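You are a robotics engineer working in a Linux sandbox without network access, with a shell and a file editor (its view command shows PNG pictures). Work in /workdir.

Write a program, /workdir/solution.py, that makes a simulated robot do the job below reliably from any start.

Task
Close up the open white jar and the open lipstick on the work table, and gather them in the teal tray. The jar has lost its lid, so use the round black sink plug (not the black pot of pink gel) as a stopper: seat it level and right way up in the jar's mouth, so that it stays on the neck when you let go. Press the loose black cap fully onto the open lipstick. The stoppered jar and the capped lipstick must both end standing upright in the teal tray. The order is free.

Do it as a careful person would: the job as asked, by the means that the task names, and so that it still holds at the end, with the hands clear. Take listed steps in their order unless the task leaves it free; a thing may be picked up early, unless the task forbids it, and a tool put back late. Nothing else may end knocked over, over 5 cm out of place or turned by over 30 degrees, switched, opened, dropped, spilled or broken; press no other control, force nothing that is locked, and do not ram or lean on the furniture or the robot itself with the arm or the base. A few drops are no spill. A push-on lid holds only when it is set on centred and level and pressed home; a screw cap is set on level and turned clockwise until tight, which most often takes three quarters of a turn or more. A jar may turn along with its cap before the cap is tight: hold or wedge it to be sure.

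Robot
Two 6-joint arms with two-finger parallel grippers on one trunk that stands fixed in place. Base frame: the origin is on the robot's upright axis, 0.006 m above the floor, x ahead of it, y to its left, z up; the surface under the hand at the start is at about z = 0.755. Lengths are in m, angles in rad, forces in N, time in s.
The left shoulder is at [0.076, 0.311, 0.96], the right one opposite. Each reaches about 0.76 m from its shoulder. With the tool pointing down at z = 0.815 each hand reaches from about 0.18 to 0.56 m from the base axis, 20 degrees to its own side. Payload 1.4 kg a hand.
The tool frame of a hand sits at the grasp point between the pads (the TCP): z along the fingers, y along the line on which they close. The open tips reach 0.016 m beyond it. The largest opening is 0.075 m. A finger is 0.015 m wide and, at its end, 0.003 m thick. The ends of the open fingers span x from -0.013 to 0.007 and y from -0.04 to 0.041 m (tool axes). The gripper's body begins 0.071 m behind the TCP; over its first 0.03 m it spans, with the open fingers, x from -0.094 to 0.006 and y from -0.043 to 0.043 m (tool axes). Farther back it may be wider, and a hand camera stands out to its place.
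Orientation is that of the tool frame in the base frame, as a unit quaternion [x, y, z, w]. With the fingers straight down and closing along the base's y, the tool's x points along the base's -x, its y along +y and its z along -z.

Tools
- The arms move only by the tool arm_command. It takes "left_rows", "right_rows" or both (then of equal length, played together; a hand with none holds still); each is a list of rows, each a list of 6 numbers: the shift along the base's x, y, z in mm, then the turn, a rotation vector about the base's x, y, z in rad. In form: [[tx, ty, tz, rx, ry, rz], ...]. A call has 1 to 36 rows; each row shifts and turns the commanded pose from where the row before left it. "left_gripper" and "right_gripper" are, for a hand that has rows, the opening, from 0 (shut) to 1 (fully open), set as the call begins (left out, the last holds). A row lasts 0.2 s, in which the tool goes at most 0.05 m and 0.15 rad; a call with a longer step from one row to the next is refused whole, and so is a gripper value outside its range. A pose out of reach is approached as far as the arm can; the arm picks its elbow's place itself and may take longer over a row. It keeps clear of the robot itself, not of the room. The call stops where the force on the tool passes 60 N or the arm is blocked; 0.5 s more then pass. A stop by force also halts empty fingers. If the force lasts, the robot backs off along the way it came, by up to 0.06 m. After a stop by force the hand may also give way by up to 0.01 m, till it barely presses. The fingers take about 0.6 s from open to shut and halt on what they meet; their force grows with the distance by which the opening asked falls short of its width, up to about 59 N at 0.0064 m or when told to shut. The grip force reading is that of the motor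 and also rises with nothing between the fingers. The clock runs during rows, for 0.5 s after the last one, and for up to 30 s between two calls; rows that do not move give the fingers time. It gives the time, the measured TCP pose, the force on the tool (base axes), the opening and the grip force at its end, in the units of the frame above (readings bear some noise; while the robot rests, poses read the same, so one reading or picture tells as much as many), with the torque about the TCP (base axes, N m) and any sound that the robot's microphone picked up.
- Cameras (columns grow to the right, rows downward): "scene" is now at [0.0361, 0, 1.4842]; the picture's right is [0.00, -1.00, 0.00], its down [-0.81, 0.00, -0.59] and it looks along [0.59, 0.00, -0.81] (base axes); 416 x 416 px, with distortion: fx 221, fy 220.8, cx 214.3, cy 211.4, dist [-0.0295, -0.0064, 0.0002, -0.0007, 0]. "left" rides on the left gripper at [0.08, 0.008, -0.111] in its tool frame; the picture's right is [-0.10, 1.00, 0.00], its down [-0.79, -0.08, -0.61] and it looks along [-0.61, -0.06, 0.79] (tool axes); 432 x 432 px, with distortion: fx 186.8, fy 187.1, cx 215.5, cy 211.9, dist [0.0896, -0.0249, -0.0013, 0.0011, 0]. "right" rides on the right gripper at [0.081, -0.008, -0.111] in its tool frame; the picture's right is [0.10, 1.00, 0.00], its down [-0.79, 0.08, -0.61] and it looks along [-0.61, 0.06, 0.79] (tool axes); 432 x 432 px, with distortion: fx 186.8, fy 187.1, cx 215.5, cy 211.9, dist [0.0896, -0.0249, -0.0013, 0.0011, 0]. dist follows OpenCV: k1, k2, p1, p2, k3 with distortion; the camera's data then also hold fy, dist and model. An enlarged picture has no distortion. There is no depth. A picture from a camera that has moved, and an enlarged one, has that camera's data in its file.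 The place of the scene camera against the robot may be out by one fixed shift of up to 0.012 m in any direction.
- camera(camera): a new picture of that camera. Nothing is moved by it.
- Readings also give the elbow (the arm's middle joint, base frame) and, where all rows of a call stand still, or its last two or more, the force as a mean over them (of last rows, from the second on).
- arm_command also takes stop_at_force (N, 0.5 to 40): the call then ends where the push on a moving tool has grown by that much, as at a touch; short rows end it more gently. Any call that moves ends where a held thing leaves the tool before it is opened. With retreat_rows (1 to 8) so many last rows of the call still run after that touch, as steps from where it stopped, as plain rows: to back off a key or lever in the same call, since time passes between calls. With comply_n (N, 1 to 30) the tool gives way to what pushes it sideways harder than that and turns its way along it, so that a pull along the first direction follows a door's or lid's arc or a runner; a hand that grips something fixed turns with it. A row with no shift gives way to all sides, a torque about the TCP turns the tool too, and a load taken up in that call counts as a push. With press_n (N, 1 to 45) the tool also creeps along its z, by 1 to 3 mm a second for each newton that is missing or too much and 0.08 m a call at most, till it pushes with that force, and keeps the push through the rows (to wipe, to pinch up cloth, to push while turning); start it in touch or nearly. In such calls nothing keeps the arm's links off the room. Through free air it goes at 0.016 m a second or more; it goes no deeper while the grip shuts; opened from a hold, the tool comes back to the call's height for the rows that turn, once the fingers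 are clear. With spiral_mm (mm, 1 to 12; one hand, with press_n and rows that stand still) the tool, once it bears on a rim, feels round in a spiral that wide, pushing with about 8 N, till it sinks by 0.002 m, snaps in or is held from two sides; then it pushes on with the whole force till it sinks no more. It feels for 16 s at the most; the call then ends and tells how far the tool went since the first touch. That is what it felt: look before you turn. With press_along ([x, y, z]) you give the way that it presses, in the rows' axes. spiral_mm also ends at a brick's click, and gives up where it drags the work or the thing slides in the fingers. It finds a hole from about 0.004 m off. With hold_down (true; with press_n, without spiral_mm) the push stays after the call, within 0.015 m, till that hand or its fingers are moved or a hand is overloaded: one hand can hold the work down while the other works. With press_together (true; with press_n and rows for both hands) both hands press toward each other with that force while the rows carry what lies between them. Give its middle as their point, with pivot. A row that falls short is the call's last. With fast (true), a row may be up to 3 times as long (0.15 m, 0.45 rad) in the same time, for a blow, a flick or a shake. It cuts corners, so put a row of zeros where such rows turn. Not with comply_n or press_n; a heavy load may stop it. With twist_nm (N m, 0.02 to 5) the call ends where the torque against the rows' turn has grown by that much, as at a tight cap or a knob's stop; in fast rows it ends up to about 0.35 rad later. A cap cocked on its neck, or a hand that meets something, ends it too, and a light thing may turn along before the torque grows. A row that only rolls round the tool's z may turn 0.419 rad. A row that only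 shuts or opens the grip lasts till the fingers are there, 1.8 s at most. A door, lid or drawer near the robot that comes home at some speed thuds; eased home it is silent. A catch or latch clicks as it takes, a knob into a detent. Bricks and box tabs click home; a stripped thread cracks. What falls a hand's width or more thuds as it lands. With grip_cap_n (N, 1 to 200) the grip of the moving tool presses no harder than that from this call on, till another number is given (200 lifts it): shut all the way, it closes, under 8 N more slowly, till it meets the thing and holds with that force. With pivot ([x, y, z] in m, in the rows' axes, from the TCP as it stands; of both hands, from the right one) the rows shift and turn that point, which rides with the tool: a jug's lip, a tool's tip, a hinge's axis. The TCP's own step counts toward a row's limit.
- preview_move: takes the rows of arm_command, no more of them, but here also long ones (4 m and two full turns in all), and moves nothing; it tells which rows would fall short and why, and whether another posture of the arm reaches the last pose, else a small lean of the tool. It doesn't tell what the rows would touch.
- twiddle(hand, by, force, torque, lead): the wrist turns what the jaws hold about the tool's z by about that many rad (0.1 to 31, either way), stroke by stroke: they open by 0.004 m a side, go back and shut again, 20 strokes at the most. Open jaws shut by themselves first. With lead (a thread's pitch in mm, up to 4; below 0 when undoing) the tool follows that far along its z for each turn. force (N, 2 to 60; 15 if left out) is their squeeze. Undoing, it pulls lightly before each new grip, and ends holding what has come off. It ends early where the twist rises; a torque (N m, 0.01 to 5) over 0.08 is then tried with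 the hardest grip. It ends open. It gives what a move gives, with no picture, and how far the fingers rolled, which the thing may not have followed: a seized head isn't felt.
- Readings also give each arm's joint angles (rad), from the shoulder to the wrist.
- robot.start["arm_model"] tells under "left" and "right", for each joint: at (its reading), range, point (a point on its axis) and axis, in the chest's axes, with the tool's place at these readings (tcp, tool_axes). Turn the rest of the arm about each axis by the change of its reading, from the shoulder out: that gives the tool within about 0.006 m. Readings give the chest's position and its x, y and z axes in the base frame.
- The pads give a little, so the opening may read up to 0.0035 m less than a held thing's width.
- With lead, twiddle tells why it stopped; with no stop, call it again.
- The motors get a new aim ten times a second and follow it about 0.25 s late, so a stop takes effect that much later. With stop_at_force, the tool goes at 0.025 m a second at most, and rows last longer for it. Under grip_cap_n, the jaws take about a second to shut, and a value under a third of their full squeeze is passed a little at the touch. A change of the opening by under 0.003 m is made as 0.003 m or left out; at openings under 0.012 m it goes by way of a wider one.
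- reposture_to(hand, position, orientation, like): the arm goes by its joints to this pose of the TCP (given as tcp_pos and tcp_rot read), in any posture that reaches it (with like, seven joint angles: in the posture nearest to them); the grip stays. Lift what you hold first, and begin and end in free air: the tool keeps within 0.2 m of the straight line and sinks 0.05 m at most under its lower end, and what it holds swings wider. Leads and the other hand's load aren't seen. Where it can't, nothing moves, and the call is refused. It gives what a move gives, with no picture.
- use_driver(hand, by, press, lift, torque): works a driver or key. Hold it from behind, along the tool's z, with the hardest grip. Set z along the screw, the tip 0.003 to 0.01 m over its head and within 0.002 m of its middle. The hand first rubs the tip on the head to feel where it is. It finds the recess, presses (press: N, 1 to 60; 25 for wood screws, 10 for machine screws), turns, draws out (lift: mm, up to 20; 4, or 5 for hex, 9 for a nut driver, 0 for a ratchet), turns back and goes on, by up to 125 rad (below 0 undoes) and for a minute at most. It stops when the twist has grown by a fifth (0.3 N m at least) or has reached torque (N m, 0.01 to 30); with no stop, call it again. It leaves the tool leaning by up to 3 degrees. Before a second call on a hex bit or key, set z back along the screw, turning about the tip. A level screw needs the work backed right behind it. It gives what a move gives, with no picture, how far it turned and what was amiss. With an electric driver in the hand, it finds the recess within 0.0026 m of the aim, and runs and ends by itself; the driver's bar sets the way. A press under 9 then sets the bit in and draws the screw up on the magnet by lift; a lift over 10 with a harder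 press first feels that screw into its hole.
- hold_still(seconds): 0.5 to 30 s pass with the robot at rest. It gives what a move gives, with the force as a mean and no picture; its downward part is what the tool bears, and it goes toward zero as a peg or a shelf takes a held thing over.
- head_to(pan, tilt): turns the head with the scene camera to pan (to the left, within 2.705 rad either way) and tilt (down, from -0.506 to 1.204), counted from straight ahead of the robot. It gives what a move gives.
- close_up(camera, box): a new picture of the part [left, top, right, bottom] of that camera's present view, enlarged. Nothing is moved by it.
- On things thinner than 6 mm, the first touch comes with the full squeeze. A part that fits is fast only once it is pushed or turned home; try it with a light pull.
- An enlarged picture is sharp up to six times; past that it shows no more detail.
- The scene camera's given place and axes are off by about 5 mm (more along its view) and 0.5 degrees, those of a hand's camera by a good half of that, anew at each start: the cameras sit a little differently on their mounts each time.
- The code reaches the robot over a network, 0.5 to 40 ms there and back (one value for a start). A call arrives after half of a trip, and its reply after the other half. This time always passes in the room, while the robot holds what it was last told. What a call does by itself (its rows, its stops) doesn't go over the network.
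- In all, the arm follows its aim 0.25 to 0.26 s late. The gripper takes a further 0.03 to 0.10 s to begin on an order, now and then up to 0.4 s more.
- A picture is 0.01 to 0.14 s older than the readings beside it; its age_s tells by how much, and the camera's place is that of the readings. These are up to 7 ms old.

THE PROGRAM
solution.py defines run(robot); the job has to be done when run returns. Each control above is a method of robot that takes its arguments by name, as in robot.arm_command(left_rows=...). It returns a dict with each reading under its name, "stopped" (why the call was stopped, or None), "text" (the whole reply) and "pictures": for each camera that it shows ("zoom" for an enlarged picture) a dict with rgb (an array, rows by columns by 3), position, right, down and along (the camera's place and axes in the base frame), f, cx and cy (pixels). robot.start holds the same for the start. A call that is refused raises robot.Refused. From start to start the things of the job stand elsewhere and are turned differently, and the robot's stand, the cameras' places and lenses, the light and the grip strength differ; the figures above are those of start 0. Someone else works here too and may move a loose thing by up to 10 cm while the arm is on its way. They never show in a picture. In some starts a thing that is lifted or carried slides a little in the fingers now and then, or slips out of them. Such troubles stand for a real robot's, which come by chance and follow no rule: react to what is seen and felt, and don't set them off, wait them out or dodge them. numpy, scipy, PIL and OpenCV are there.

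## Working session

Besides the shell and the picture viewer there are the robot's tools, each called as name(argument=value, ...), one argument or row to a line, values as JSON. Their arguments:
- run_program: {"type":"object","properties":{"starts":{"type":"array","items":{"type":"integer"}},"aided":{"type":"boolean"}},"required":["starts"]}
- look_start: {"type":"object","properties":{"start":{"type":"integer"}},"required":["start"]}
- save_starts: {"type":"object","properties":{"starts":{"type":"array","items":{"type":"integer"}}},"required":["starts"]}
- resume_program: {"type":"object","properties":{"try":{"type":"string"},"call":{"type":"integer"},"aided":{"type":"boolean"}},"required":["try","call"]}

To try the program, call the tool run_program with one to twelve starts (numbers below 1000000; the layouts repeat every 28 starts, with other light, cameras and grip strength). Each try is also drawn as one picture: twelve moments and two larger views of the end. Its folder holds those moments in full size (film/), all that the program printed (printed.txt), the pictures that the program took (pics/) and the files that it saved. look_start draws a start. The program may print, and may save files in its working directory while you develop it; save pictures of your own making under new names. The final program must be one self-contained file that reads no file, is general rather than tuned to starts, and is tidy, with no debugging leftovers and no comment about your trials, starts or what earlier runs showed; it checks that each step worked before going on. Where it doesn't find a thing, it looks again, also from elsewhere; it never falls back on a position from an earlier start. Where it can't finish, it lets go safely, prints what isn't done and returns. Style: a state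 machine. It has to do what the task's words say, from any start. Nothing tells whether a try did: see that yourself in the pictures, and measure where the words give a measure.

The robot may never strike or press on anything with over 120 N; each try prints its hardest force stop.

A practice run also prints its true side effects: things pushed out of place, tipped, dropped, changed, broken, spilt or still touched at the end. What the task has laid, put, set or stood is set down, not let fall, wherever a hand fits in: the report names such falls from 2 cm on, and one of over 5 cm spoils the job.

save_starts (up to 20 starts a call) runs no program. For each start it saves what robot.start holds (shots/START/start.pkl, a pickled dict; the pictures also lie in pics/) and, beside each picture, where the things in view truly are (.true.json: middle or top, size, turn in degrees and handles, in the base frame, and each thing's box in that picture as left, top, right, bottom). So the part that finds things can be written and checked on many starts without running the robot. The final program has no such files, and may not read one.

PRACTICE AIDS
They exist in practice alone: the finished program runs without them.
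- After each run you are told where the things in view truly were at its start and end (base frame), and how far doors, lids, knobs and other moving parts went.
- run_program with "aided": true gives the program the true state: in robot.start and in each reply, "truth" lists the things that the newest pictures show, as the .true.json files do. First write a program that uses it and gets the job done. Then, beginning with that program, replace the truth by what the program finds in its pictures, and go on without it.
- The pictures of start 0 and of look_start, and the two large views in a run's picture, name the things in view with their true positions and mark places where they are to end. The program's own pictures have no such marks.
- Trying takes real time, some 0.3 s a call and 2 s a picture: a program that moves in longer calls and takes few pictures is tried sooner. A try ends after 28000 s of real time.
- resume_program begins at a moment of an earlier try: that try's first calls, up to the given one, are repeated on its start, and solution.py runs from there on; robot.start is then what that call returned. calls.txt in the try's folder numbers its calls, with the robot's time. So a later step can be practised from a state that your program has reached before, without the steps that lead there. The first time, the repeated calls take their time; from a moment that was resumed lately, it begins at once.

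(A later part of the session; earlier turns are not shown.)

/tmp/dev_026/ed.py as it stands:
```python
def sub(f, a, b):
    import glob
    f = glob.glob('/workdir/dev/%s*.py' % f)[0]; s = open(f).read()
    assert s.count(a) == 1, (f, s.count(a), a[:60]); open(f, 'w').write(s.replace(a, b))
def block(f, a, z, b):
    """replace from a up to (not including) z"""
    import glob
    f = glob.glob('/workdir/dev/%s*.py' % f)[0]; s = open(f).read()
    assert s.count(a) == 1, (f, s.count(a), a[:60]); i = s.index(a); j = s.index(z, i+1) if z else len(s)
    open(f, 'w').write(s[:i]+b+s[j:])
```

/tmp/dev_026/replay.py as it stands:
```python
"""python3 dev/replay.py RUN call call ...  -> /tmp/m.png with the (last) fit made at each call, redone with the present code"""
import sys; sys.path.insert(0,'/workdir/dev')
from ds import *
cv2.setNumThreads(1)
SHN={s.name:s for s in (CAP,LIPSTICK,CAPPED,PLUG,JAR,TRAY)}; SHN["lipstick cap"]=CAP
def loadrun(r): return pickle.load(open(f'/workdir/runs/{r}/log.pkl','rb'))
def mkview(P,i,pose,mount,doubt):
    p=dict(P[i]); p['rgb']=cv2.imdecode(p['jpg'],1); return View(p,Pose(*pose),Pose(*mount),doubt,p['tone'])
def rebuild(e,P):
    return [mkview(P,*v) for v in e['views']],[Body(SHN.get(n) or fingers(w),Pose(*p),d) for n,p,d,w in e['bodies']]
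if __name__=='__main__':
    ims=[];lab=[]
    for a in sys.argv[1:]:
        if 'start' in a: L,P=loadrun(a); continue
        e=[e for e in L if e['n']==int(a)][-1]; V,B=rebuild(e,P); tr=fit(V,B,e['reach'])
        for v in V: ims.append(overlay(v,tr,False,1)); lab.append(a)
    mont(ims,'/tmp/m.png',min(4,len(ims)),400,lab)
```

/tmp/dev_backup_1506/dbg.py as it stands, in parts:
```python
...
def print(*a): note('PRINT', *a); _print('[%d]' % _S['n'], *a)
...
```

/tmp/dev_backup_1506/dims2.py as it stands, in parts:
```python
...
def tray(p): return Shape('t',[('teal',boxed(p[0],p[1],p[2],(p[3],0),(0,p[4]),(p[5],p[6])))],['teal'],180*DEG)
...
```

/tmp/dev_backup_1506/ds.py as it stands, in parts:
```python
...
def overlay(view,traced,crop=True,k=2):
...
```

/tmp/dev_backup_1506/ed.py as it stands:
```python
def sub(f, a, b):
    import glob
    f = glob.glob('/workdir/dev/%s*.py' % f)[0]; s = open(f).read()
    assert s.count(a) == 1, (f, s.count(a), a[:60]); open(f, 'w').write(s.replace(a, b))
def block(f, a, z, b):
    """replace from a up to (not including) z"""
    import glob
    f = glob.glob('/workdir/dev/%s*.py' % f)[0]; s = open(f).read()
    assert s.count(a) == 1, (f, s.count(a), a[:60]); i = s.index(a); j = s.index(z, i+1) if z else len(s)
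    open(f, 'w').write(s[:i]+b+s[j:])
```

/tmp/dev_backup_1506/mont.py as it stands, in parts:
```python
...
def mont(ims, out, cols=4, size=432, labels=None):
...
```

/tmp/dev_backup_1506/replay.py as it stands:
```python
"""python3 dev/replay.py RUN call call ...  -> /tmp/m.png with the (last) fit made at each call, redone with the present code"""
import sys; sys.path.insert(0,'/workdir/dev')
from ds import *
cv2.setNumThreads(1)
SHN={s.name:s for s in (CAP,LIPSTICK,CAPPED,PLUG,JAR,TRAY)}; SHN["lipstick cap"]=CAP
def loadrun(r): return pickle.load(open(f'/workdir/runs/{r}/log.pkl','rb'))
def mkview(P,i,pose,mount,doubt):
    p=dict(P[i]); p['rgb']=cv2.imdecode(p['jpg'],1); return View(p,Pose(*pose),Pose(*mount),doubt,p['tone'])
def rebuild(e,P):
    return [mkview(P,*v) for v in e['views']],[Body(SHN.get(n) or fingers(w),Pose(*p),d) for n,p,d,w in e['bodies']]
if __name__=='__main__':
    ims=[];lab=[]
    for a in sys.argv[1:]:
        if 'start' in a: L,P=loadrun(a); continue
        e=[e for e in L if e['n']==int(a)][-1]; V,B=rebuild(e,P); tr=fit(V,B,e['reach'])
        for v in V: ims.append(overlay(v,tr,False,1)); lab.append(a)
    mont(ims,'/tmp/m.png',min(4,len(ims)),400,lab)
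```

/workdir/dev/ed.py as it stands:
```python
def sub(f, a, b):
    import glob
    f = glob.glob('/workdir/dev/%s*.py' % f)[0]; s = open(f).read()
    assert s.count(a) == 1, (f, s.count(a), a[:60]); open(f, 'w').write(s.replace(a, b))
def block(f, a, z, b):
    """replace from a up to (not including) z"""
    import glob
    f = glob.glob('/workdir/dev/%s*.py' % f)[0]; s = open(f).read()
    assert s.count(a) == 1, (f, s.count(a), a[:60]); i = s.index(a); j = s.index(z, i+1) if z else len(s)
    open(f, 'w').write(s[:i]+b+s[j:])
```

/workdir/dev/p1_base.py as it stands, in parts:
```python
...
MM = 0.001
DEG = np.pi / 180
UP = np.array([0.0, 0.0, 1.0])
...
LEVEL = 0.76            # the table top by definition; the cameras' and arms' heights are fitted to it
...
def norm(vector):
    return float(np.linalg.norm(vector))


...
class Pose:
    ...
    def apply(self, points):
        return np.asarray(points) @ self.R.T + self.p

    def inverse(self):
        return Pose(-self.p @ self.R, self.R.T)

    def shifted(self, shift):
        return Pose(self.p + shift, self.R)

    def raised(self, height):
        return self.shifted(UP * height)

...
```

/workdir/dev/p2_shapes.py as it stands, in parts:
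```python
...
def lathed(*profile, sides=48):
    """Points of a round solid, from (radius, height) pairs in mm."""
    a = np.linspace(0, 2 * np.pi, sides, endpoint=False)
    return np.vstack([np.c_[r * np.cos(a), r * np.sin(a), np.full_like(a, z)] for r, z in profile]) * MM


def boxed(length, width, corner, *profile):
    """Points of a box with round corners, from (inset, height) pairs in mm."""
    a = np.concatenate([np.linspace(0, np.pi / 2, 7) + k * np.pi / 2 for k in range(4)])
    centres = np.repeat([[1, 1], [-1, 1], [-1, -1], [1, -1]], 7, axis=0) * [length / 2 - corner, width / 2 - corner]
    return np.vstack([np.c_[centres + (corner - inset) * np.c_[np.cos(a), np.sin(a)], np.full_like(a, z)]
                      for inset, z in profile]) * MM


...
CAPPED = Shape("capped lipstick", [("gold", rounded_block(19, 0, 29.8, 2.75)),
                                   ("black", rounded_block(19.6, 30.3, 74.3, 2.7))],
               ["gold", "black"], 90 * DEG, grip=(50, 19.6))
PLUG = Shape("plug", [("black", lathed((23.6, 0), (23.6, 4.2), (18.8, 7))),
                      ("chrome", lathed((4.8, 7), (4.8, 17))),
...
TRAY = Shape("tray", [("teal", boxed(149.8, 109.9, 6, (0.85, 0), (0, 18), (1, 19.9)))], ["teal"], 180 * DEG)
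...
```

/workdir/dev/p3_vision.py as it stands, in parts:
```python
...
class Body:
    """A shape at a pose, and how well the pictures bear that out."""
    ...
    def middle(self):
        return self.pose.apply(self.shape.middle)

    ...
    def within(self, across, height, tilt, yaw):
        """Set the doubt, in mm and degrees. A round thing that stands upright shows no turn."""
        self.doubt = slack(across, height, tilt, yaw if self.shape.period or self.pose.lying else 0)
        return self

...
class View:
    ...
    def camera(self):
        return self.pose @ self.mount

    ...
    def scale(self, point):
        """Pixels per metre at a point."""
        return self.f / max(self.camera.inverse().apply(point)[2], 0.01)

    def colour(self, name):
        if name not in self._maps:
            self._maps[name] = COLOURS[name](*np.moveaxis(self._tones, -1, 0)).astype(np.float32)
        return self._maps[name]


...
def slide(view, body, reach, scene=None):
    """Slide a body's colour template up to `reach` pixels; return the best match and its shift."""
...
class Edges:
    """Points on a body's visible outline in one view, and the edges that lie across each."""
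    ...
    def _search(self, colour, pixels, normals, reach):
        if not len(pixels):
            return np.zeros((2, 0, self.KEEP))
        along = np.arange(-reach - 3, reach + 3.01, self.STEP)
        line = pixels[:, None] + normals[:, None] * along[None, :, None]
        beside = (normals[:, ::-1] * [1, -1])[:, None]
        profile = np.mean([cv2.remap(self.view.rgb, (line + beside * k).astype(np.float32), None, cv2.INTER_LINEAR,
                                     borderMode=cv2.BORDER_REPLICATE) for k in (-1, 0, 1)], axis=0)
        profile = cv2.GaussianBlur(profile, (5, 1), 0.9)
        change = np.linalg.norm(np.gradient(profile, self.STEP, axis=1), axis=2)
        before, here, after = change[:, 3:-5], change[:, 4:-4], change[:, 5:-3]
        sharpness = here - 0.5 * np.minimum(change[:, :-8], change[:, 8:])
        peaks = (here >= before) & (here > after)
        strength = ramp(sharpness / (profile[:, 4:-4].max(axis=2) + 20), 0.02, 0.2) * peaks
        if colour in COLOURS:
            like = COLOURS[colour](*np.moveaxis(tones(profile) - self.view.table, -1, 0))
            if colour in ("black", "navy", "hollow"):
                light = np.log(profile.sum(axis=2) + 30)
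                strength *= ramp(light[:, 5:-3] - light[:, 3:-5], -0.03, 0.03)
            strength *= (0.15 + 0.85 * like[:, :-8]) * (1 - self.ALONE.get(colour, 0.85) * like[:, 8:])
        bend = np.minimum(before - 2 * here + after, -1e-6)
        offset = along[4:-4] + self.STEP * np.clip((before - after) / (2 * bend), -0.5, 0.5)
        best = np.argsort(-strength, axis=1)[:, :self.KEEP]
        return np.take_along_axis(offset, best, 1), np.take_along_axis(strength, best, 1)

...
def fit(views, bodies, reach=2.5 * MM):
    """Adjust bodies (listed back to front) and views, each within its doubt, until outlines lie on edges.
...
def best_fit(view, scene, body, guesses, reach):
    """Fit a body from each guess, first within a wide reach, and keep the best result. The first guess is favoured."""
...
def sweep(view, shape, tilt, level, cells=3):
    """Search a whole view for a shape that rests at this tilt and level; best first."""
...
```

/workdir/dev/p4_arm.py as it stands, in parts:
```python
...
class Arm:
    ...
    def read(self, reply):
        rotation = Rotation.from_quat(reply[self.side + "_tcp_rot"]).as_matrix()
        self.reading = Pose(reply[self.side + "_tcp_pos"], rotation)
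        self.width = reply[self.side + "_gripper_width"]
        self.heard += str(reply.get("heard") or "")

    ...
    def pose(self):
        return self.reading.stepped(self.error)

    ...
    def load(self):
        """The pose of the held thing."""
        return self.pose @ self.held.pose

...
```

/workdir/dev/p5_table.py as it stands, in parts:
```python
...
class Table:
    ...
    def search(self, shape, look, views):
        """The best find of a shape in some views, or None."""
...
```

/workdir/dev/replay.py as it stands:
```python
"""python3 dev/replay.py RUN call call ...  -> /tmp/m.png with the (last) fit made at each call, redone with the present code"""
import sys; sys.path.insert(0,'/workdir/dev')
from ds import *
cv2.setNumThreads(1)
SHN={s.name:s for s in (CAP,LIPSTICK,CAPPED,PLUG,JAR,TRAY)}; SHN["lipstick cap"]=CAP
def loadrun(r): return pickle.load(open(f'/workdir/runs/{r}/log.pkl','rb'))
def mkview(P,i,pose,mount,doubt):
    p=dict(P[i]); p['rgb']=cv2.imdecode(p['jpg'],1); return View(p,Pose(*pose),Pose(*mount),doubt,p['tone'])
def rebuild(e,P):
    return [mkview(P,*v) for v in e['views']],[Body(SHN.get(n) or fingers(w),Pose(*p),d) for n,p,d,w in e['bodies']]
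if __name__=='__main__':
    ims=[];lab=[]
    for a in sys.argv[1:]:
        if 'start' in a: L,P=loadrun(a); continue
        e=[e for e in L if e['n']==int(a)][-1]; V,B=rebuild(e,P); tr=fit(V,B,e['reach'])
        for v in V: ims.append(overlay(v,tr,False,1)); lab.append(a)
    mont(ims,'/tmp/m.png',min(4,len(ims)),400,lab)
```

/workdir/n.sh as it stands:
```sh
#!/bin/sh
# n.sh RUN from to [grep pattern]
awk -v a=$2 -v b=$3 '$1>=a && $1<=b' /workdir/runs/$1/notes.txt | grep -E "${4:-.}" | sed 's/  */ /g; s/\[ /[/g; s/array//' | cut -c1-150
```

```bash
cd /workdir && python3 dev/sum.py 046; ./n.sh 046_start1111 0 240 'ERRAND|tray|rest' | cut -c1-120; cat > dev/plugq.py <<'E'
import sys,glob,re,numpy as np
np.set_printoptions(precision=1,suppress=True); A=[]
for d in sum([sorted(glob.glob('/workdir/runs/%s_start*'%a)) for a in sys.argv[1:]],[]):
    T={};h=None
    for l in open(d+'/notes.txt'):
        if ' true ' in l:
            for m in re.finditer(r'(\w+) (-?\d+) (-?\d+) (\d+) y',l): T[m[1]]=np.array(m.groups()[1:],float)
        if 'ERRAND plug to jar' in l: h=np.radians(int(re.findall(r'\((-?\d+),',l)[1]))
        if ' rest ' in l and h is not None: miss=np.array(re.search(r'\[(.*)\]',l)[1].split(),float); at=T['plug']-T['jar']
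    R=np.array([[np.cos(h),np.sin(h)],[-np.sin(h),np.cos(h)]])
    A.append(np.r_[np.degrees(h),R@-miss[:2],-miss[2],R@at[:2],R@(T['plug']-T['jar'])[:2]])
A=np.array(A); print('heading | seen fwd,left,up | true at rest | true at end'); print(np.round(A.mean(0),2).tolist()); print(np.round(A.std(0),2).tolist())
E
python3 dev/plugq.py 043 045 046;  python3 dev/plugq.py 037 042
```

```text
1110 L(38,91) thr@120 hops0 F6 L(95,89) R(39,30) R(61,42) hops0 tilt2 | 282:sigh jar 0.46/0.90; 268:sigh jar 0.49/0.86
1111 L(35,76) thr@115 hops0 F18 L(77,99) R(38,36) R(61,40) hops0 tilt7 | 208:sigh tray 0.46/0.68; 215:sigh tray 0.54/0.62
1112 L(64,25) thr@208 hops1 F21 L(28,67) R(30,24) R(61,40) hops1 tilt4 | 391:sigh jar 0.25/0.90; 393:sigh jar 0.27/0.88
1113 L(4,94) thr@178 hops1 F6 L(95,101) R(26,19) R(61,36) hops2 tilt6 | 380:sigh jar 0.26/0.94; 361:sigh jar 0.31/0.93
1114 L(29,75) thr@108 hops0 F12 L(71,86) R(42,28) R(61,50) hops0 tilt2 | 61:pair cap 0.26/1.00; 66:pair cap 0.26/1.00
1115 L(23,70) thr@308 hops3 F6 L(69,64) R(31,23) R(61,44) hops0 tilt4 | 463:conf capped 0.56/0.83; 411:conf capped 0.56/0.84
1116 L(38,97) thr@109 hops0 F15 L(96,99) L(36,16) L(43,22) R(61,34) hops0 tilt3 | 180:conf jar 0.00/0.07; 173:sigh jar 0.03/0.17
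1117 L(18,94) thr@201 hops1 F9 L(90,100) R(52,21) R(61,42) hops0 tilt5 | 150:pair l 0.15/1.00; 180:pair l 0.20/1.00
1118 L(8,96) thr@209 hops2 F0 L(97,71) R(29,26) R(24,31) hops0 tilt4 | 255:conf capped 0.60/0.81; 352:sigh jar 0.63/0.85
 1 true lip 449 192 784 y-68 t0 | jar 482 -65 791 y4 t0 | plug 314 -181 764 y-164 t0 | tray 335 60 761 y-95 t0 | cap 394
 9 confirm tray m0.95 s0.97 (([342.1, 61.8, 739.7]), 85, 0)
 10 confirm tray m0.95 s0.98 (([342.1, 61.8, 739.7]), 85, 0)
 11 confirm tray m0.95 s0.98 (([342.1, 61.8, 739.7]), 85, 0)
 12 confirm tray m0.95 s0.98 (([342.1, 61.8, 739.7]), 85, 0)
 23 ERRAND cap to open lipstick left [(7, 22, 35), (22, 22, 76)]
142 ERRAND capped lipstick to tray left [(21, 22, 77), (-35, 22, 99)]
151 sight left tray m0.54 s0.74 err [0.8 5.9 12. 2.1 0.4 1.7] d [-6.1 3.1 3.1 2.6 -0.7 1.5]
154 sight left tray m0.57 s0.80 err [0.1 3.2 12.7 2.2 0.1 0.9] d [-0.7 -2.7 0.7 0.1 -0.2 -0.8]
156 sight left tray m0.61 s0.73 err [0.9 5.1 12. 2.1 0.5 1. ] d [0.8 1.9 -0.7 -0.1 0.4 0.1]
158 sight left tray m0.62 s0.81 err [1. 5.7 11.8 2.2 0.8 1. ] d [0.1 0.6 -0.2 0.1 0.3 -0. ]
166 true cap 347 102 808 y54 t1 | tray 336 59 761 y-95 t0
169 rest [-3.2 1. -5.6] 0.51
178 confirm tray m0.94 s0.96 (([343.4, 61. , 760. ]), 85, 0)
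178 ERRAND jar to tray right [(45, 29, 38), (55, 29, 36)]
208 sight right tray m0.46 s0.68 err [9. -25.7 2.2 1.7 2.3 -1.3] d [2. -20.2 -2.1 1.5 -0. -1.3]
211 sight right tray m0.61 s0.66 err [9.9 -20.9 3.4 1.1 2.2 -1.1] d [0.9 4.9 1.2 -0.6 -0.2 0.2]
213 sight right tray m0.58 s0.61 err [9.5 -21. 3.4 1. 2.2 -1. ] d [-0.4 -0.2 0. -0.1 -0. 0.1]
215 sight right tray m0.54 s0.62 err [8.9 -21.5 3.8 1. 2.3 -0.7] d [-0.6 -0.4 0.4 0. 0.2 0.3]
226 rest [-3.5 -3.7 -3.1] 0.68
235 confirm tray m0.91 s0.96 (([343.3, 61. , 760. ]), 85, 0)
235 ERRAND plug to jar right [(30, 22, 61), (56, 22, 40)]
heading | seen fwd,left,up | true at rest | true at end
[47.68, -0.13, 0.32, 0.17, -0.85, 0.14, -0.75, -0.03]
[8.4, 0.63, 0.77, 0.26, 0.74, 0.56, 0.77, 0.53]
heading | seen fwd,left,up | true at rest | true at end
[47.0, 0.14, 0.4, 0.41, -0.91, 0.39, -0.86, 0.33]
[5.28, 0.49, 0.82, 0.35, 0.69, 0.74, 0.73, 0.74]
```

```bash
cd /workdir && export OMP_NUM_THREADS=1 && cat dev/trayds.py dev/trayev.py; cat > /tmp/t.py <<'E'
import sys; sys.path.insert(0,'/workdir/dev')
from replay import *
ims=[]
for r,c in (('046_start1111',151),('046_start1111',208),('045_start1100',250)):
    L,P=loadrun(r)
    es=[e for e in L if e['n']==c]
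    k=lambda e:[o for o,b in zip(e['out'],e['bodies']) if b[2] is not None][0]
    print([(round(k(e)[1],2),round(k(e)[2],2)) for e in es])
    e=max([e for e in es if e['reach']<.003],key=lambda e:k(e)[2]); V,B=rebuild(e,P); tr=fit(V,B,e['reach']); ims.append(overlay(V[0],tr,False,2))
    ims.append(cv2.cvtColor((V[0].colour('teal')*255).astype(np.uint8),cv2.COLOR_GRAY2BGR))
mont(ims[::2]+ims[1::2],'/tmp/m.png',3,520)
E
python3 /tmp/t.py
```

```text
"""collect tray sights while carrying -> /tmp/tray.pkl"""
import sys; sys.path.insert(0,'/workdir/dev')
from replay import *
out=[]
for d in sum([sorted(glob.glob('/workdir/runs/%s_start*'%a)) for a in sys.argv[1:]],[]):
    r=d.split('/')[-1]; L,P=loadrun(r)
    for key,nm,half in (('lip','capped lipstick',33.2),('jar','jar',40.2)):
        E={}
        for e in L:
            names=[b[0] for b in e['bodies']]
            if 'fingers' in names and names[-2:-1]==[nm] and any(b[0]=='tray' and b[2] is not None for b in e['bodies']): E.setdefault(e['n'],e)
        ks=sorted(E)
        if len(ks)<4: continue
        for k in (ks[0],ks[3],ks[min(len(ks)-1,9)]):
            e=E[k]; T=e['truth']; gap=T[key][2]-half-(T['tray'][2]-10+3.5)
            out.append((r,k,e,{k:P[k]},gap,key))
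pickle.dump(out,open('/tmp/tray.pkl','wb')); print(len(out))
import sys; sys.path.insert(0,'/workdir/dev')
from replay import *
D=pickle.load(open('/tmp/tray.pkl','rb'))
def model(v):
    if v=='old': return [("teal", boxed(149.8, 109.9, 6, (0.85, 0), (0, 18), (1, 19.9)))]
    if v=='two': return [("gloss", boxed(149.8, 109.9, 6, (0.85, 0), (0.3, 18))),("teal", boxed(149.8, 109.9, 6, (0, 18), (1, 19.9)))]
    if v=='cur': return TRAY.parts
for v in sys.argv[1:]:
    name,alone=v.split(':'); TRAY.parts=model(name); Edges.ALONE['teal']=float(alone); R=[]; rng=np.random.default_rng(0); ims=[]
    for r,k,e,P,gap,key in D:
        (view,),B=rebuild(e,P); body=[b for b in B if b.shape is TRAY][0]; held=B[-2]
        g0=(body.pose.inverse()@held.pose).p[2]-TRAY_FLOOR
        known=body.pose.raised(g0-gap*MM).shifted(rng.normal(0,3*MM,3)); body.pose=known; reach=20*MM; body.within(20,20,2,4)
        shift=slide(view,body,reach*view.scale(body.middle),B)[1]
        slid=known.shifted(view.camera.R[:,:2]@shift/view.scale(body.middle))
        best_fit(view,B,body,[known,slid,slid.raised(6*MM)],0.2*TRAY.radius)
        err=((body.pose.inverse()@held.pose).p[2]-TRAY_FLOOR)/MM-gap; R.append((err,body.support,body.match))
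        ims.append((abs(err),overlay(view,fit([view],B),False,1),'%s %d %.1f s%.2f'%(r.replace('start',''),k,err,body.support)))
    R=np.array(R); print(v,'err',np.percentile(R[:,0],[0,2,10,50,90,98,100]),'sup',np.percentile(R[:,1],[0,2,10,50]),'match',np.percentile(R[:,2],[0,10,50]),flush=True)
    ims.sort(key=lambda x:-x[0]); mont([x[1] for x in ims[:8]],'/tmp/m_%s.png'%name,4,400,[x[2] for x in ims[:8]])
[(0.55, 0.75), (0.54, 0.74), (0.55, 0.74), (0.54, 0.74), (0.55, 0.75), (0.54, 0.73)]
[(0.47, 0.68), (0.46, 0.68), (0.47, 0.68), (0.46, 0.68), (0.47, 0.68), (0.46, 0.68)]
[(0.68, 0.49), (0.67, 0.5), (0.67, 0.49), (0.67, 0.5), (0.67, 0.48), (0.68, 0.52)]
```

View /tmp/m.png

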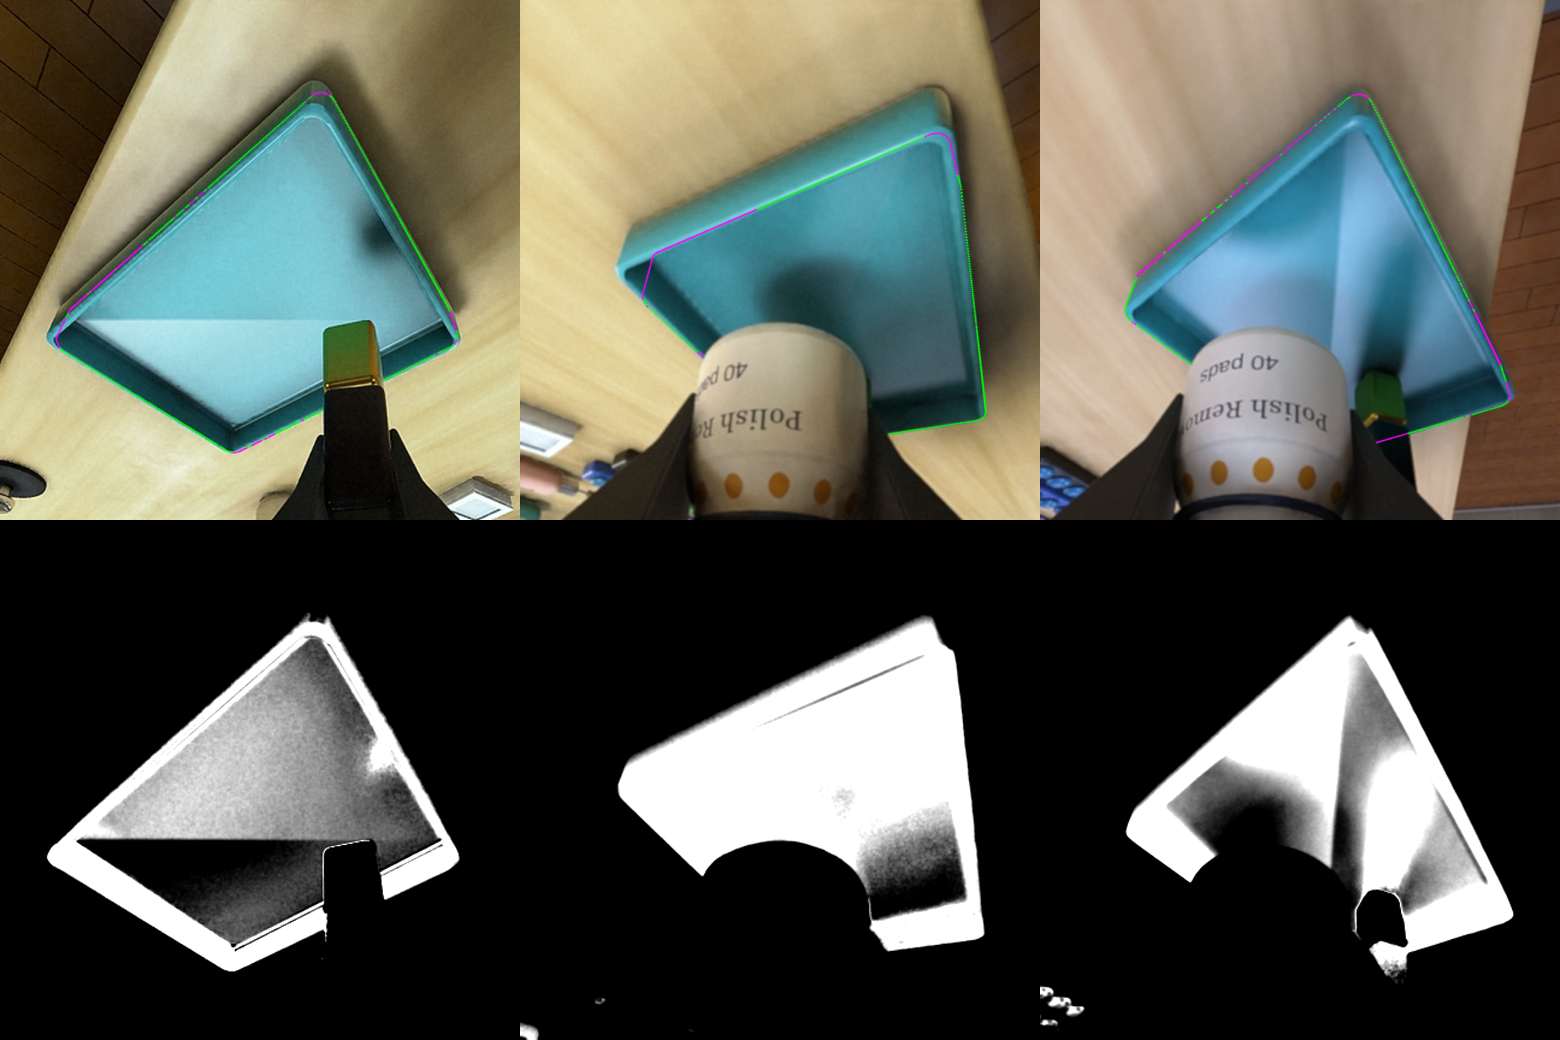

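```bash
cd /workdir && export OMP_NUM_THREADS=1 && python3 - <<'E'
import sys; sys.path.insert(0,'dev')
from ed import *
sub('p2','lathed((23.6, 0), (23.6, 4.2)','lathed((23.5, 0), (23.5, 4.2)')
s=open('dev/trayds.py').read()
s=s.replace("if len(ks)<4: continue","if len(ks)<3: continue").replace("(ks[0],ks[3],ks[min(len(ks)-1,9)])","(ks[0],ks[min(len(ks)-1,3)])").replace("L,P=loadrun(r)","L,P=loadrun(r)")
open('dev/trayds.py','w').write(s)
E
python3 dev/trayds.py 042 043 045 046
cat > dev/trayev.py <<'E'
import sys; sys.path.insert(0,'/workdir/dev')
from replay import *
D=pickle.load(open('/tmp/tray.pkl','rb'))
WH=boxed(149.8, 109.9, 6, (0.85, 0), (0, 18), (1, 19.9))
def model(v,w):
    op=("gloss",boxed(149.8-2*w,109.9-2*w,3,(0,19.5)))
    if v=='old': return [("teal", WH)]
    if v=='open': return [("teal", WH),op]
    if v=='mir': return [("mirror", boxed(149.8, 109.9, 6, (0.85, 0), (0.5, 12))),("teal", boxed(149.8, 109.9, 6, (0.3, 12),(0, 18), (1, 19.9))),op]
    if v=='cur': return TRAY.parts
Edges.BLURRED['teal']='mirror'
for v in sys.argv[1:]:
    name,w=v.split(':'); TRAY.parts=model(name,float(w)); R=[]; rng=np.random.default_rng(0); ims=[]
    for r,k,e,P,gap,key in D:
        (view,),B=rebuild(e,P); body=[b for b in B if b.shape is TRAY][0]; held=B[-2]; T=e['truth']
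        mid=held.pose.apply(UP*(33.2 if key=='lip' else 40.2)*MM)
        true=np.subtract(T[key][:3],T['tray'][:3])*MM+UP*10*MM; p0=body.pose
        errf=lambda: p0.R@body.pose.inverse().apply(mid)-true
        known=body.pose.shifted(errf()).shifted(rng.normal(0,4*MM,3)); body.pose=known; reach=20*MM; body.within(20,20,2,4)
        shift=slide(view,body,reach*view.scale(body.middle),B)[1]
        slid=known.shifted(view.camera.R[:,:2]@shift/view.scale(body.middle))
        best_fit(view,B,body,[known,slid,slid.raised(6*MM)],0.2*TRAY.radius)
        err=errf()/MM; R.append((norm(err),body.support,body.match,err[2]))
        ims.append((norm(err),overlay(view,fit([view],B),False,1),'%s %d %.1f s%.2f m%.2f'%(r.replace('start',''),k,norm(err),body.support,body.match)))
    R=np.array(R); print(v,'err',np.percentile(R[:,0],[10,50,90,95,98,100]),'z',np.percentile(R[:,3],[0,10,50,90,100]),'sup',np.percentile(R[:,1],[0,2,10,50]),'match',np.percentile(R[:,2],[0,10,50]),flush=True)
    ims.sort(key=lambda x:-x[0]); ims=ims[:6]+ims[60:62]; mont([x[1] for x in ims],'/tmp/m_%s.png'%name,4,400,[x[2] for x in ims])
E
(timeout 560 python3 dev/trayev.py old:0 mir:4 > /tmp/a.txt &  timeout 560 python3 dev/trayev.py open:4 > /tmp/b.txt; wait); cat /tmp/a.txt /tmp/b.txt; cp /tmp/m_open.png /tmp/m.png
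```

```text
116
old:0 err [ 0.82  1.88  3.75  6.65  7.83 16.74] z [-2.14 -1.05  0.01  2.2   6.07] sup [0.4  0.54 0.74 0.89] match [0.46 0.7  0.88]
mir:4 err [ 2.19  5.04 11.62 13.84 19.14 97.63] z [-11.51  -5.15  -1.67   0.71  58.15] sup [0.37 0.45 0.55 0.67] match [0.02 0.45 0.74]
open:4 err [ 2.04  4.53 11.38 14.82 18.1  23.98] z [-9.96 -3.52 -0.33  1.76  4.12] sup [0.36 0.43 0.49 0.6 ] match [0.27 0.48 0.65]
```

View /tmp/m.png

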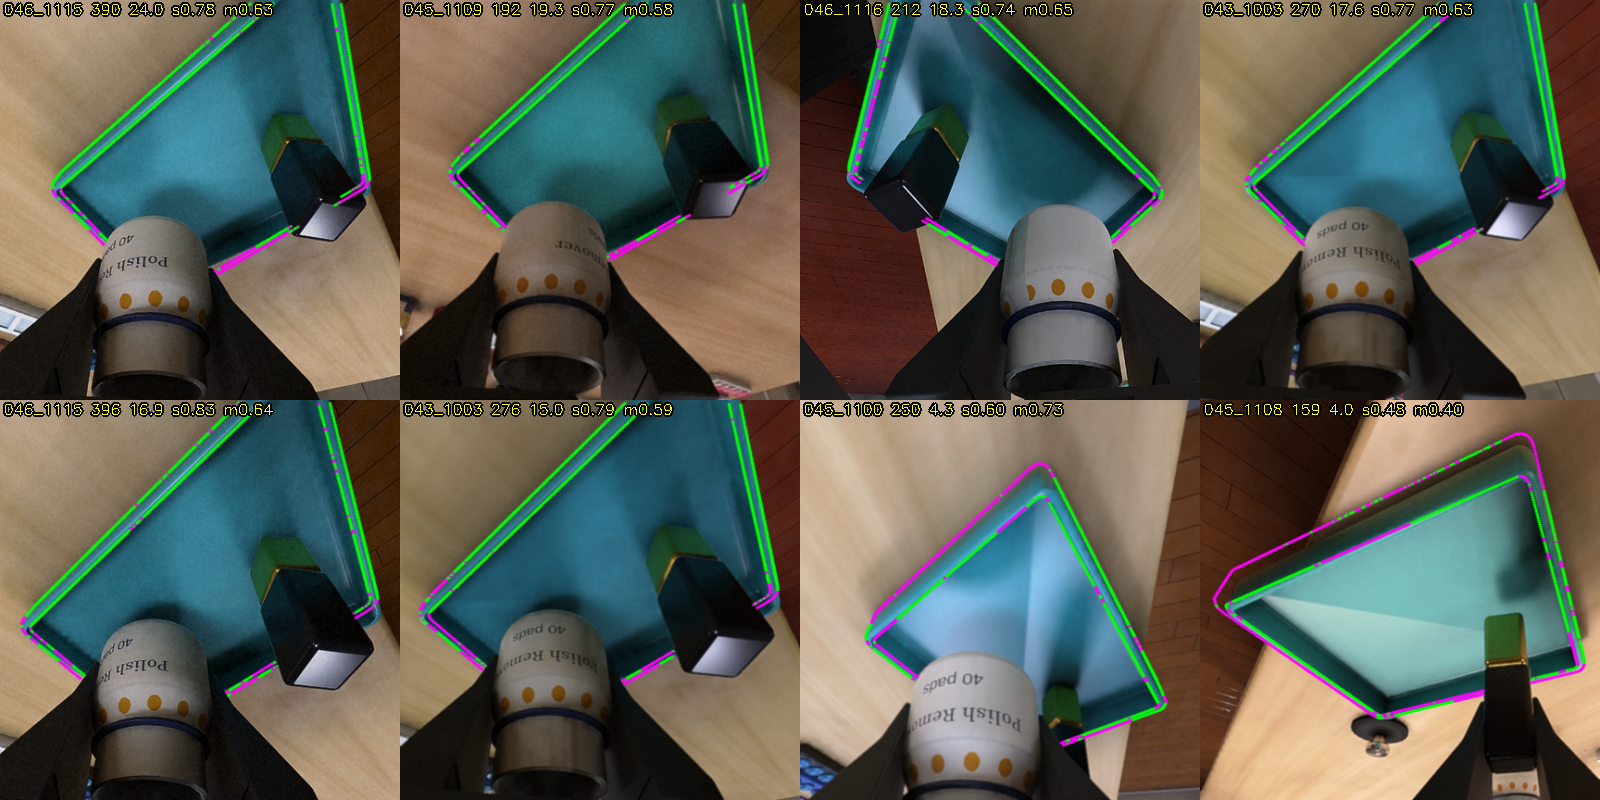

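```bash
cd /workdir && export OMP_NUM_THREADS=1; (timeout 570 python3 dev/trayev.py open:5.5 open:6.2 open:7 > /tmp/a.txt &  timeout 570 python3 dev/trayev.py mir:5.5 mir:6.2 mir:7 > /tmp/b.txt; wait); cat /tmp/a.txt /tmp/b.txt
```

```text
open:5.5 err [ 4.04  7.5  14.82 17.31 20.71 24.31] z [-9.02 -4.63 -0.01  5.18 17.16] sup [0.33 0.37 0.4  0.52] match [0.26 0.45 0.62]
open:6.2 err [ 4.64  8.77 16.81 18.5  19.4  22.06] z [-8.98 -3.78 -0.33  9.19 21.91] sup [0.32 0.36 0.4  0.5 ] match [0.25 0.42 0.59]
open:7 err [ 5.9  10.55 19.4  20.93 21.88 28.33] z [-9.56 -4.47 -0.3  12.03 20.27] sup [0.31 0.33 0.38 0.49] match [0.24 0.4  0.55]
mir:5.5 err [ 4.11  6.71 14.12 16.46 17.08 24.74] z [-14.86  -7.13  -2.05   0.44  10.92] sup [0.36 0.44 0.5  0.66] match [0.01 0.35 0.64]
mir:6.2 err [ 4.63  7.34 14.31 16.66 19.89 28.3 ] z [-16.37  -7.42  -2.13   0.36  13.08] sup [0.36 0.44 0.5  0.66] match [0.01 0.37 0.6 ]
mir:7 err [ 5.43  8.69 17.47 20.57 22.7  27.96] z [-18.05  -9.34  -2.44   0.71  11.12] sup [0.37 0.42 0.48 0.65] match [0.06 0.33 0.56]
```

```bash
cd /workdir && export OMP_NUM_THREADS=1; (timeout 570 python3 dev/trayev.py open:2 open:3 open:2.5 > /tmp/a.txt &  timeout 570 python3 dev/trayev.py mir:2 mir:3 mir:2.5 > /tmp/b.txt; wait); cat /tmp/a.txt /tmp/b.txt;  python3 -c "
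import cv2,numpy as np
cv2.imwrite('/tmp/m.png',np.vstack([cv2.imread('/tmp/m_open.png'),cv2.imread('/tmp/m_old.png')]))"
```

```text
open:2 err [ 0.96  2.23  5.07  6.54 10.38 12.7 ] z [-5.97 -1.92 -0.28  0.98  3.07] sup [0.44 0.51 0.61 0.76] match [0.22 0.48 0.7 ]
open:3 err [ 0.88  2.01  5.14  6.4   8.98 11.43] z [-4.47 -1.71 -0.51  0.81  2.21] sup [0.44 0.51 0.61 0.74] match [0.21 0.5  0.69]
open:2.5 err [ 0.61  1.64  4.45  5.53  7.69 10.97] z [-4.82 -1.44 -0.34  0.75  2.17] sup [0.43 0.54 0.63 0.77] match [0.22 0.52 0.7 ]
mir:2 err [ 1.41  2.9   6.47  8.36  9.87 13.99] z [-6.6  -3.08 -0.39  0.92  1.74] sup [0.47 0.53 0.64 0.78] match [0.03 0.53 0.77]
mir:3 err [ 0.91  3.    7.92  9.7  11.87 17.  ] z [-9.02 -3.75 -0.86  0.51  2.43] sup [0.38 0.49 0.62 0.77] match [0.04 0.5  0.75]
mir:2.5 err [ 0.9   3.    7.04  9.21 10.72 15.46] z [-7.76 -3.57 -0.56  0.62  1.22] sup [0.42 0.5  0.64 0.78] match [0.02 0.51 0.75]
```

View /tmp/m.png

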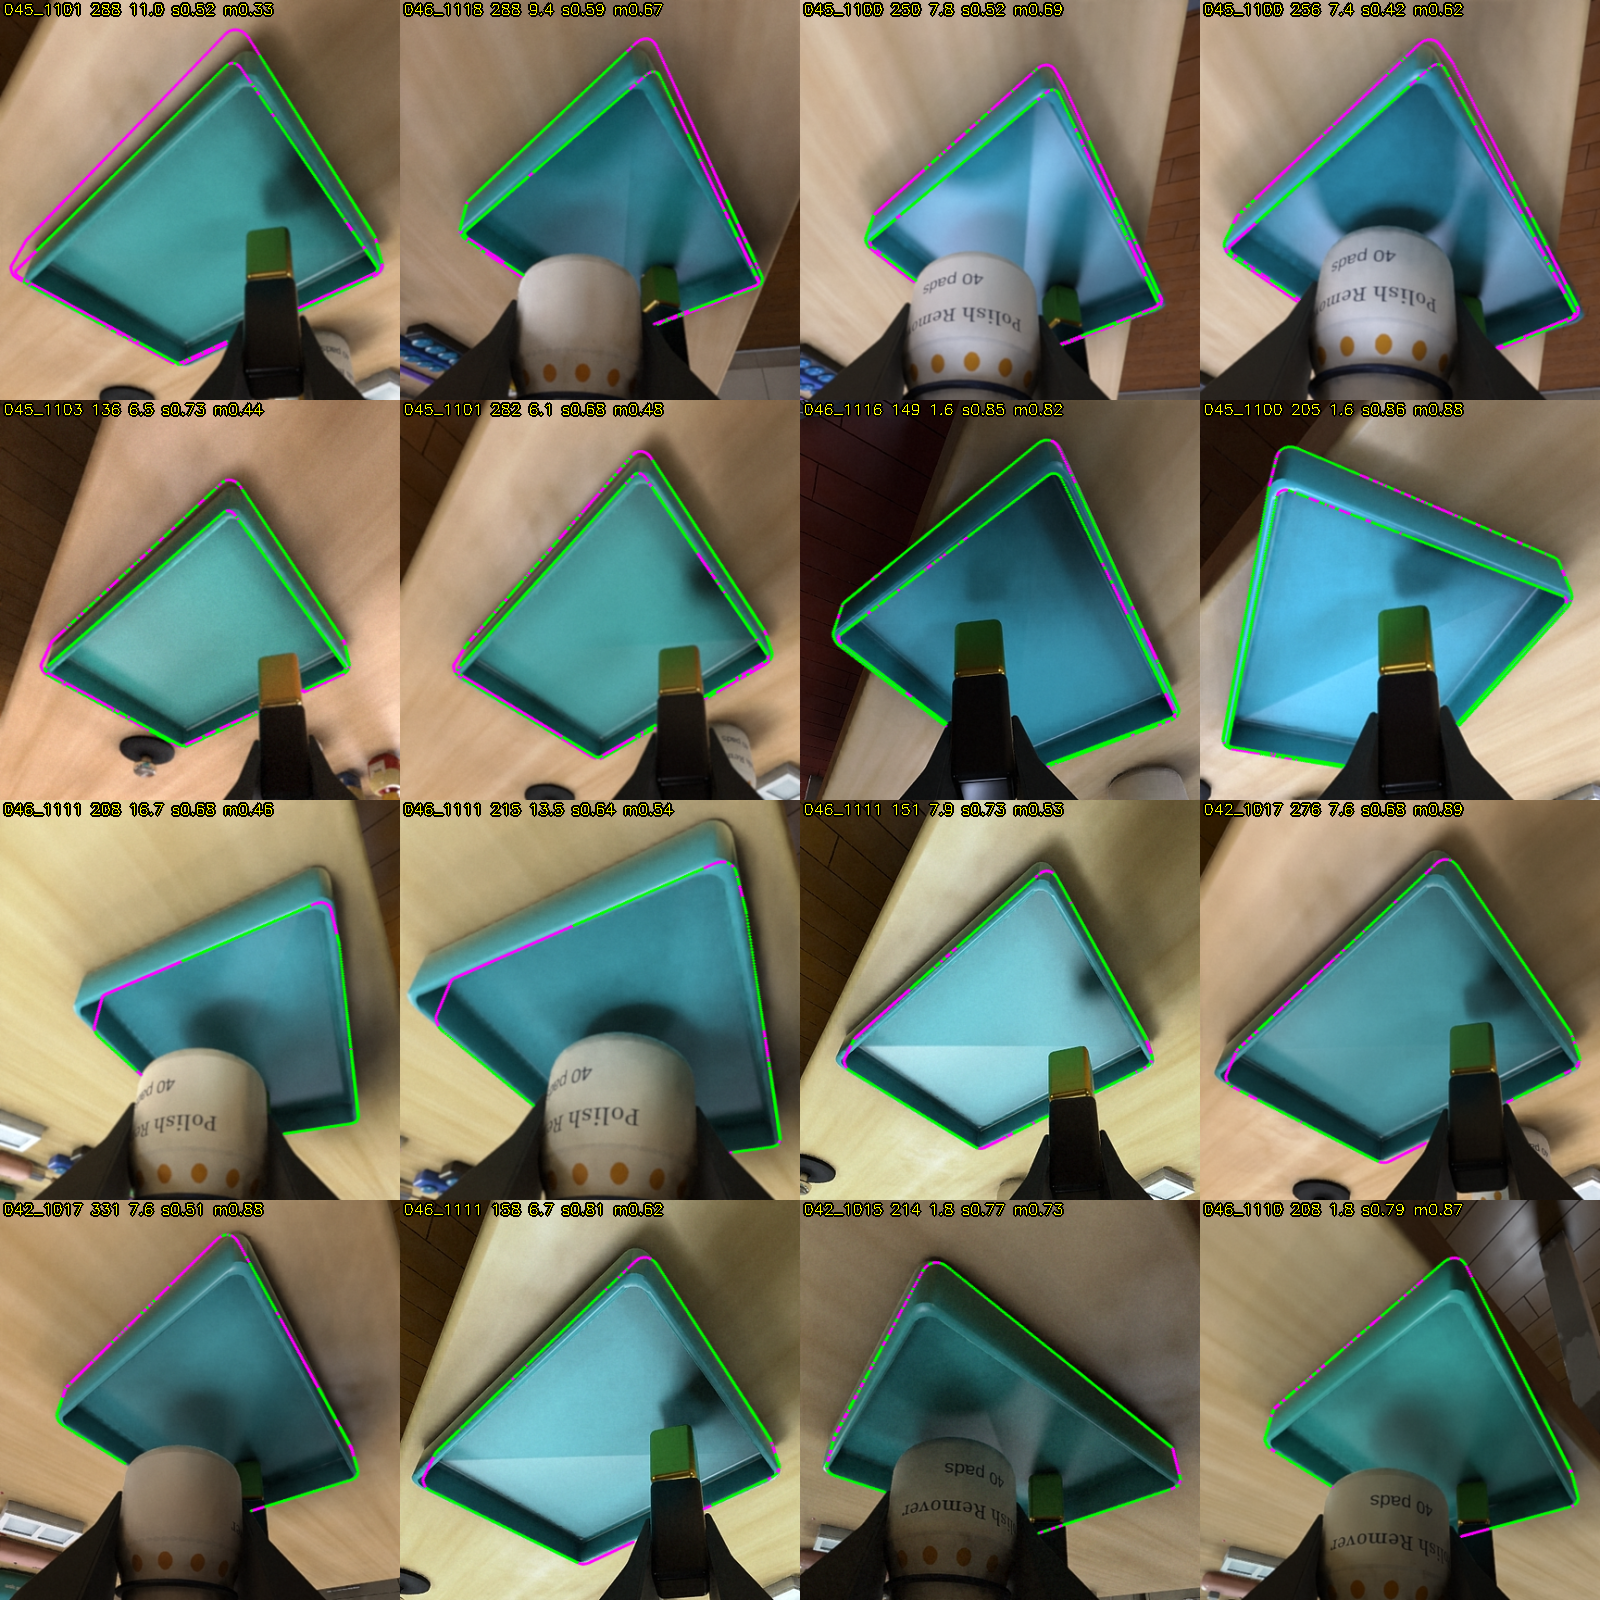

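```bash
cd /workdir && export OMP_NUM_THREADS=1; cp dev/p3_vision.py /tmp/p3.bak; python3 - <<'E'
import sys; sys.path.insert(0,'dev')
from ed import *
sub('p3','''            strength *= (0.15 + 0.85 * like[:, :-8]) * (1 - self.ALONE.get(colour, 0.85) * like[:, 8:])
''','''            beyond = like[:, 8:]
            if colour == "teal":        # a glint on the tray's rim is not the tray's end
                beyond = np.maximum.accumulate(beyond[:, ::-1], axis=1)[:, ::-1]
            strength *= (0.15 + 0.85 * like[:, :-8]) * (1 - self.ALONE.get(colour, 0.85) * beyond)
''')
E
(timeout 570 python3 dev/trayev.py old:0 > /tmp/a.txt &  timeout 570 python3 dev/trayev.py open:2.5 > /tmp/b.txt; wait); cat /tmp/a.txt /tmp/b.txt; cp /tmp/m_old.png /tmp/m.png
```

```text
old:0 err [0.8  1.81 3.61 5.64 7.57 7.69] z [-2.17 -1.05 -0.06  2.26  5.7 ] sup [0.4  0.53 0.74 0.89] match [0.51 0.72 0.88]
open:2.5 err [ 0.6   1.61  4.46  5.54  8.15 10.97] z [-4.82 -1.45 -0.34  0.72  2.16] sup [0.42 0.53 0.62 0.77] match [0.22 0.52 0.69]
```

View /tmp/m.png

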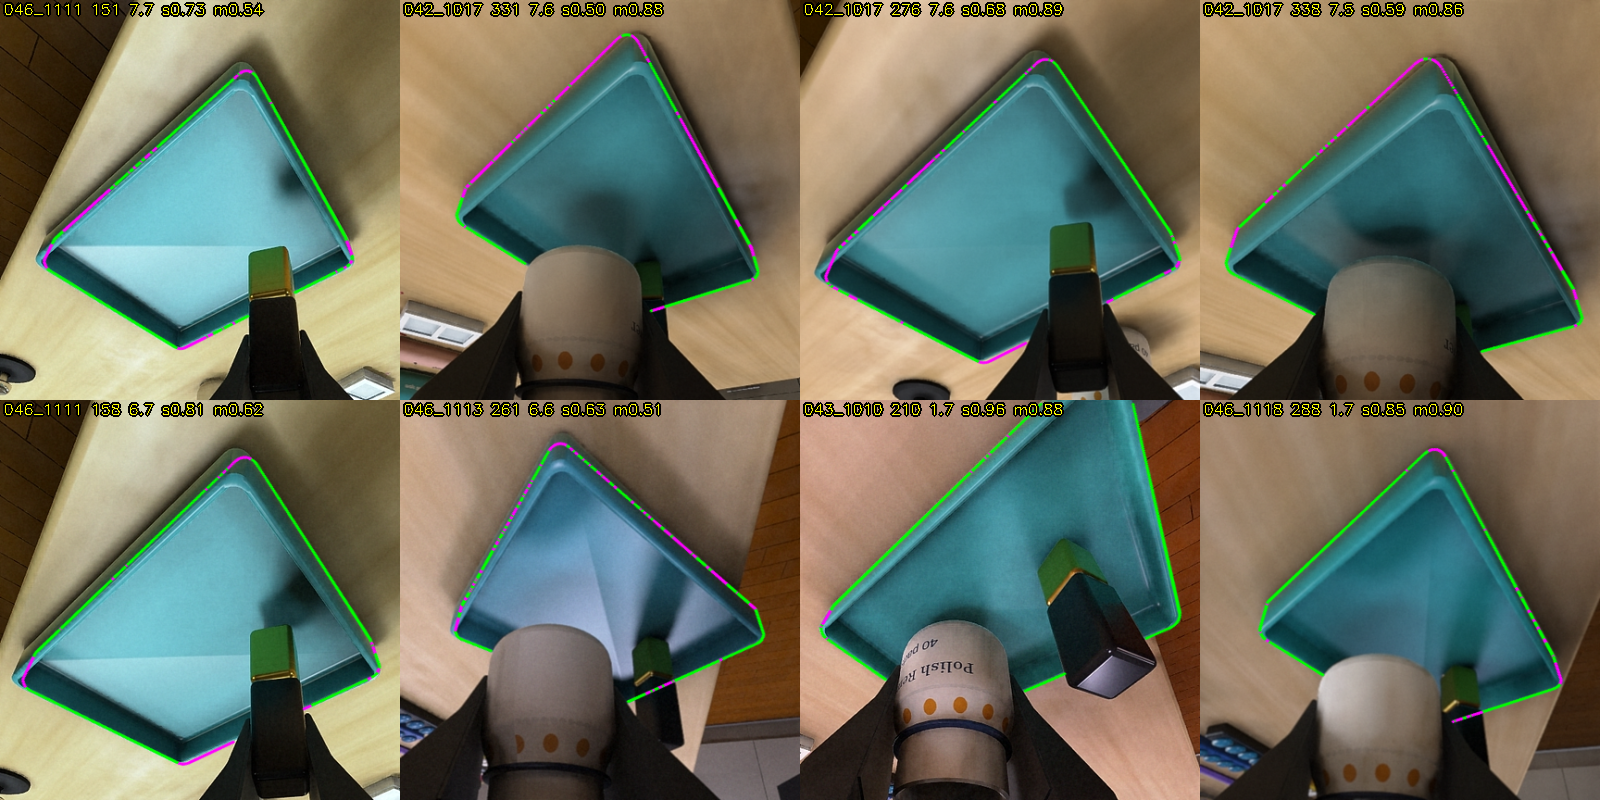

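```bash
cd /workdir && export OMP_NUM_THREADS=1; cat > /tmp/t.py <<'E'
import sys; sys.path.insert(0,'/workdir/dev')
from replay import *
L,P=loadrun('044_start1010'); ims=[];lab=[]
vs={v[0]:v for e in L for v in e['views']}
old=Body.parts_seen_from
def shine(self,eye):
    p=old(self,eye)
    if self.shape is CAPPED and self.pose.lying and not any(c=='gloss' for c,_ in p):
        pts=CAPPED.parts[1][1]; h=pts@np.round(self.pose.R[2]); p.append(('gloss',pts[h>h.max()-MM]))
    return p
for sh in (old,shine):
  Body.parts_seen_from=sh
  for tilt in (90,73):
    v=mkview(P,*vs[558]); o=[]
    for b in sweep(v,CAPPED,tilt*DEG,LEVEL)[:4]:
        b.within(10,0,0,10); fit([v],[b]); fit([v],[b]); o.append('%s y%.0f m%.2f s%.2f'%(np.round(b.middle*1000),b.pose.yaw/DEG,b.match,b.support))
        if norm(b.middle[:2]-[.28,-.01])<.03: B=b
    print(tilt,o)
    v=mkview(P,*vs[556]); tr=fit([v],[B]); print('  close',B.match,B.support); ims.append(overlay(v,tr,True,2))
mont(ims,'/tmp/m.png',4,300)
E
python3 /tmp/t.py
```

```text
90 ['[290. -12. 770.] y-129 m0.55 s0.77', '[649. -74. 770.] y-93 m0.28 s0.32', '[ 629. -145.  770.] y160 m0.33 s0.41', '[260. 110. 770.] y87 m0.22 s0.29']
  close 0.5379529595375061 0.5141700404858299
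73 ['[289. -10. 779.] y-134 m0.53 s0.84', '[ 623. -146.  779.] y163 m0.10 s0.44', '[613. -65. 779.] y-153 m0.36 s0.40', '[257. 114. 779.] y93 m0.23 s0.26']
  close 0.5441978573799133 0.7489711934156379
90 ['[292. -11. 770.] y-129 m0.63 s0.75', '[ 639. -151.  770.] y166 m0.50 s0.53', '[650. -74. 770.] y-93 m0.32 s0.36', '[257.  70. 770.] y-88 m0.07 s0.35']
  close 0.6692996621131897 0.42276422764227645
73 ['[288. -11. 779.] y-134 m0.70 s0.86', '[ 623. -146.  779.] y163 m0.10 s0.44', '[613. -65. 779.] y-153 m0.36 s0.40', '[549. 217. 779.] y-99 m0.18 s0.42']
  close 0.6973294019699097 0.7727272727272727
```

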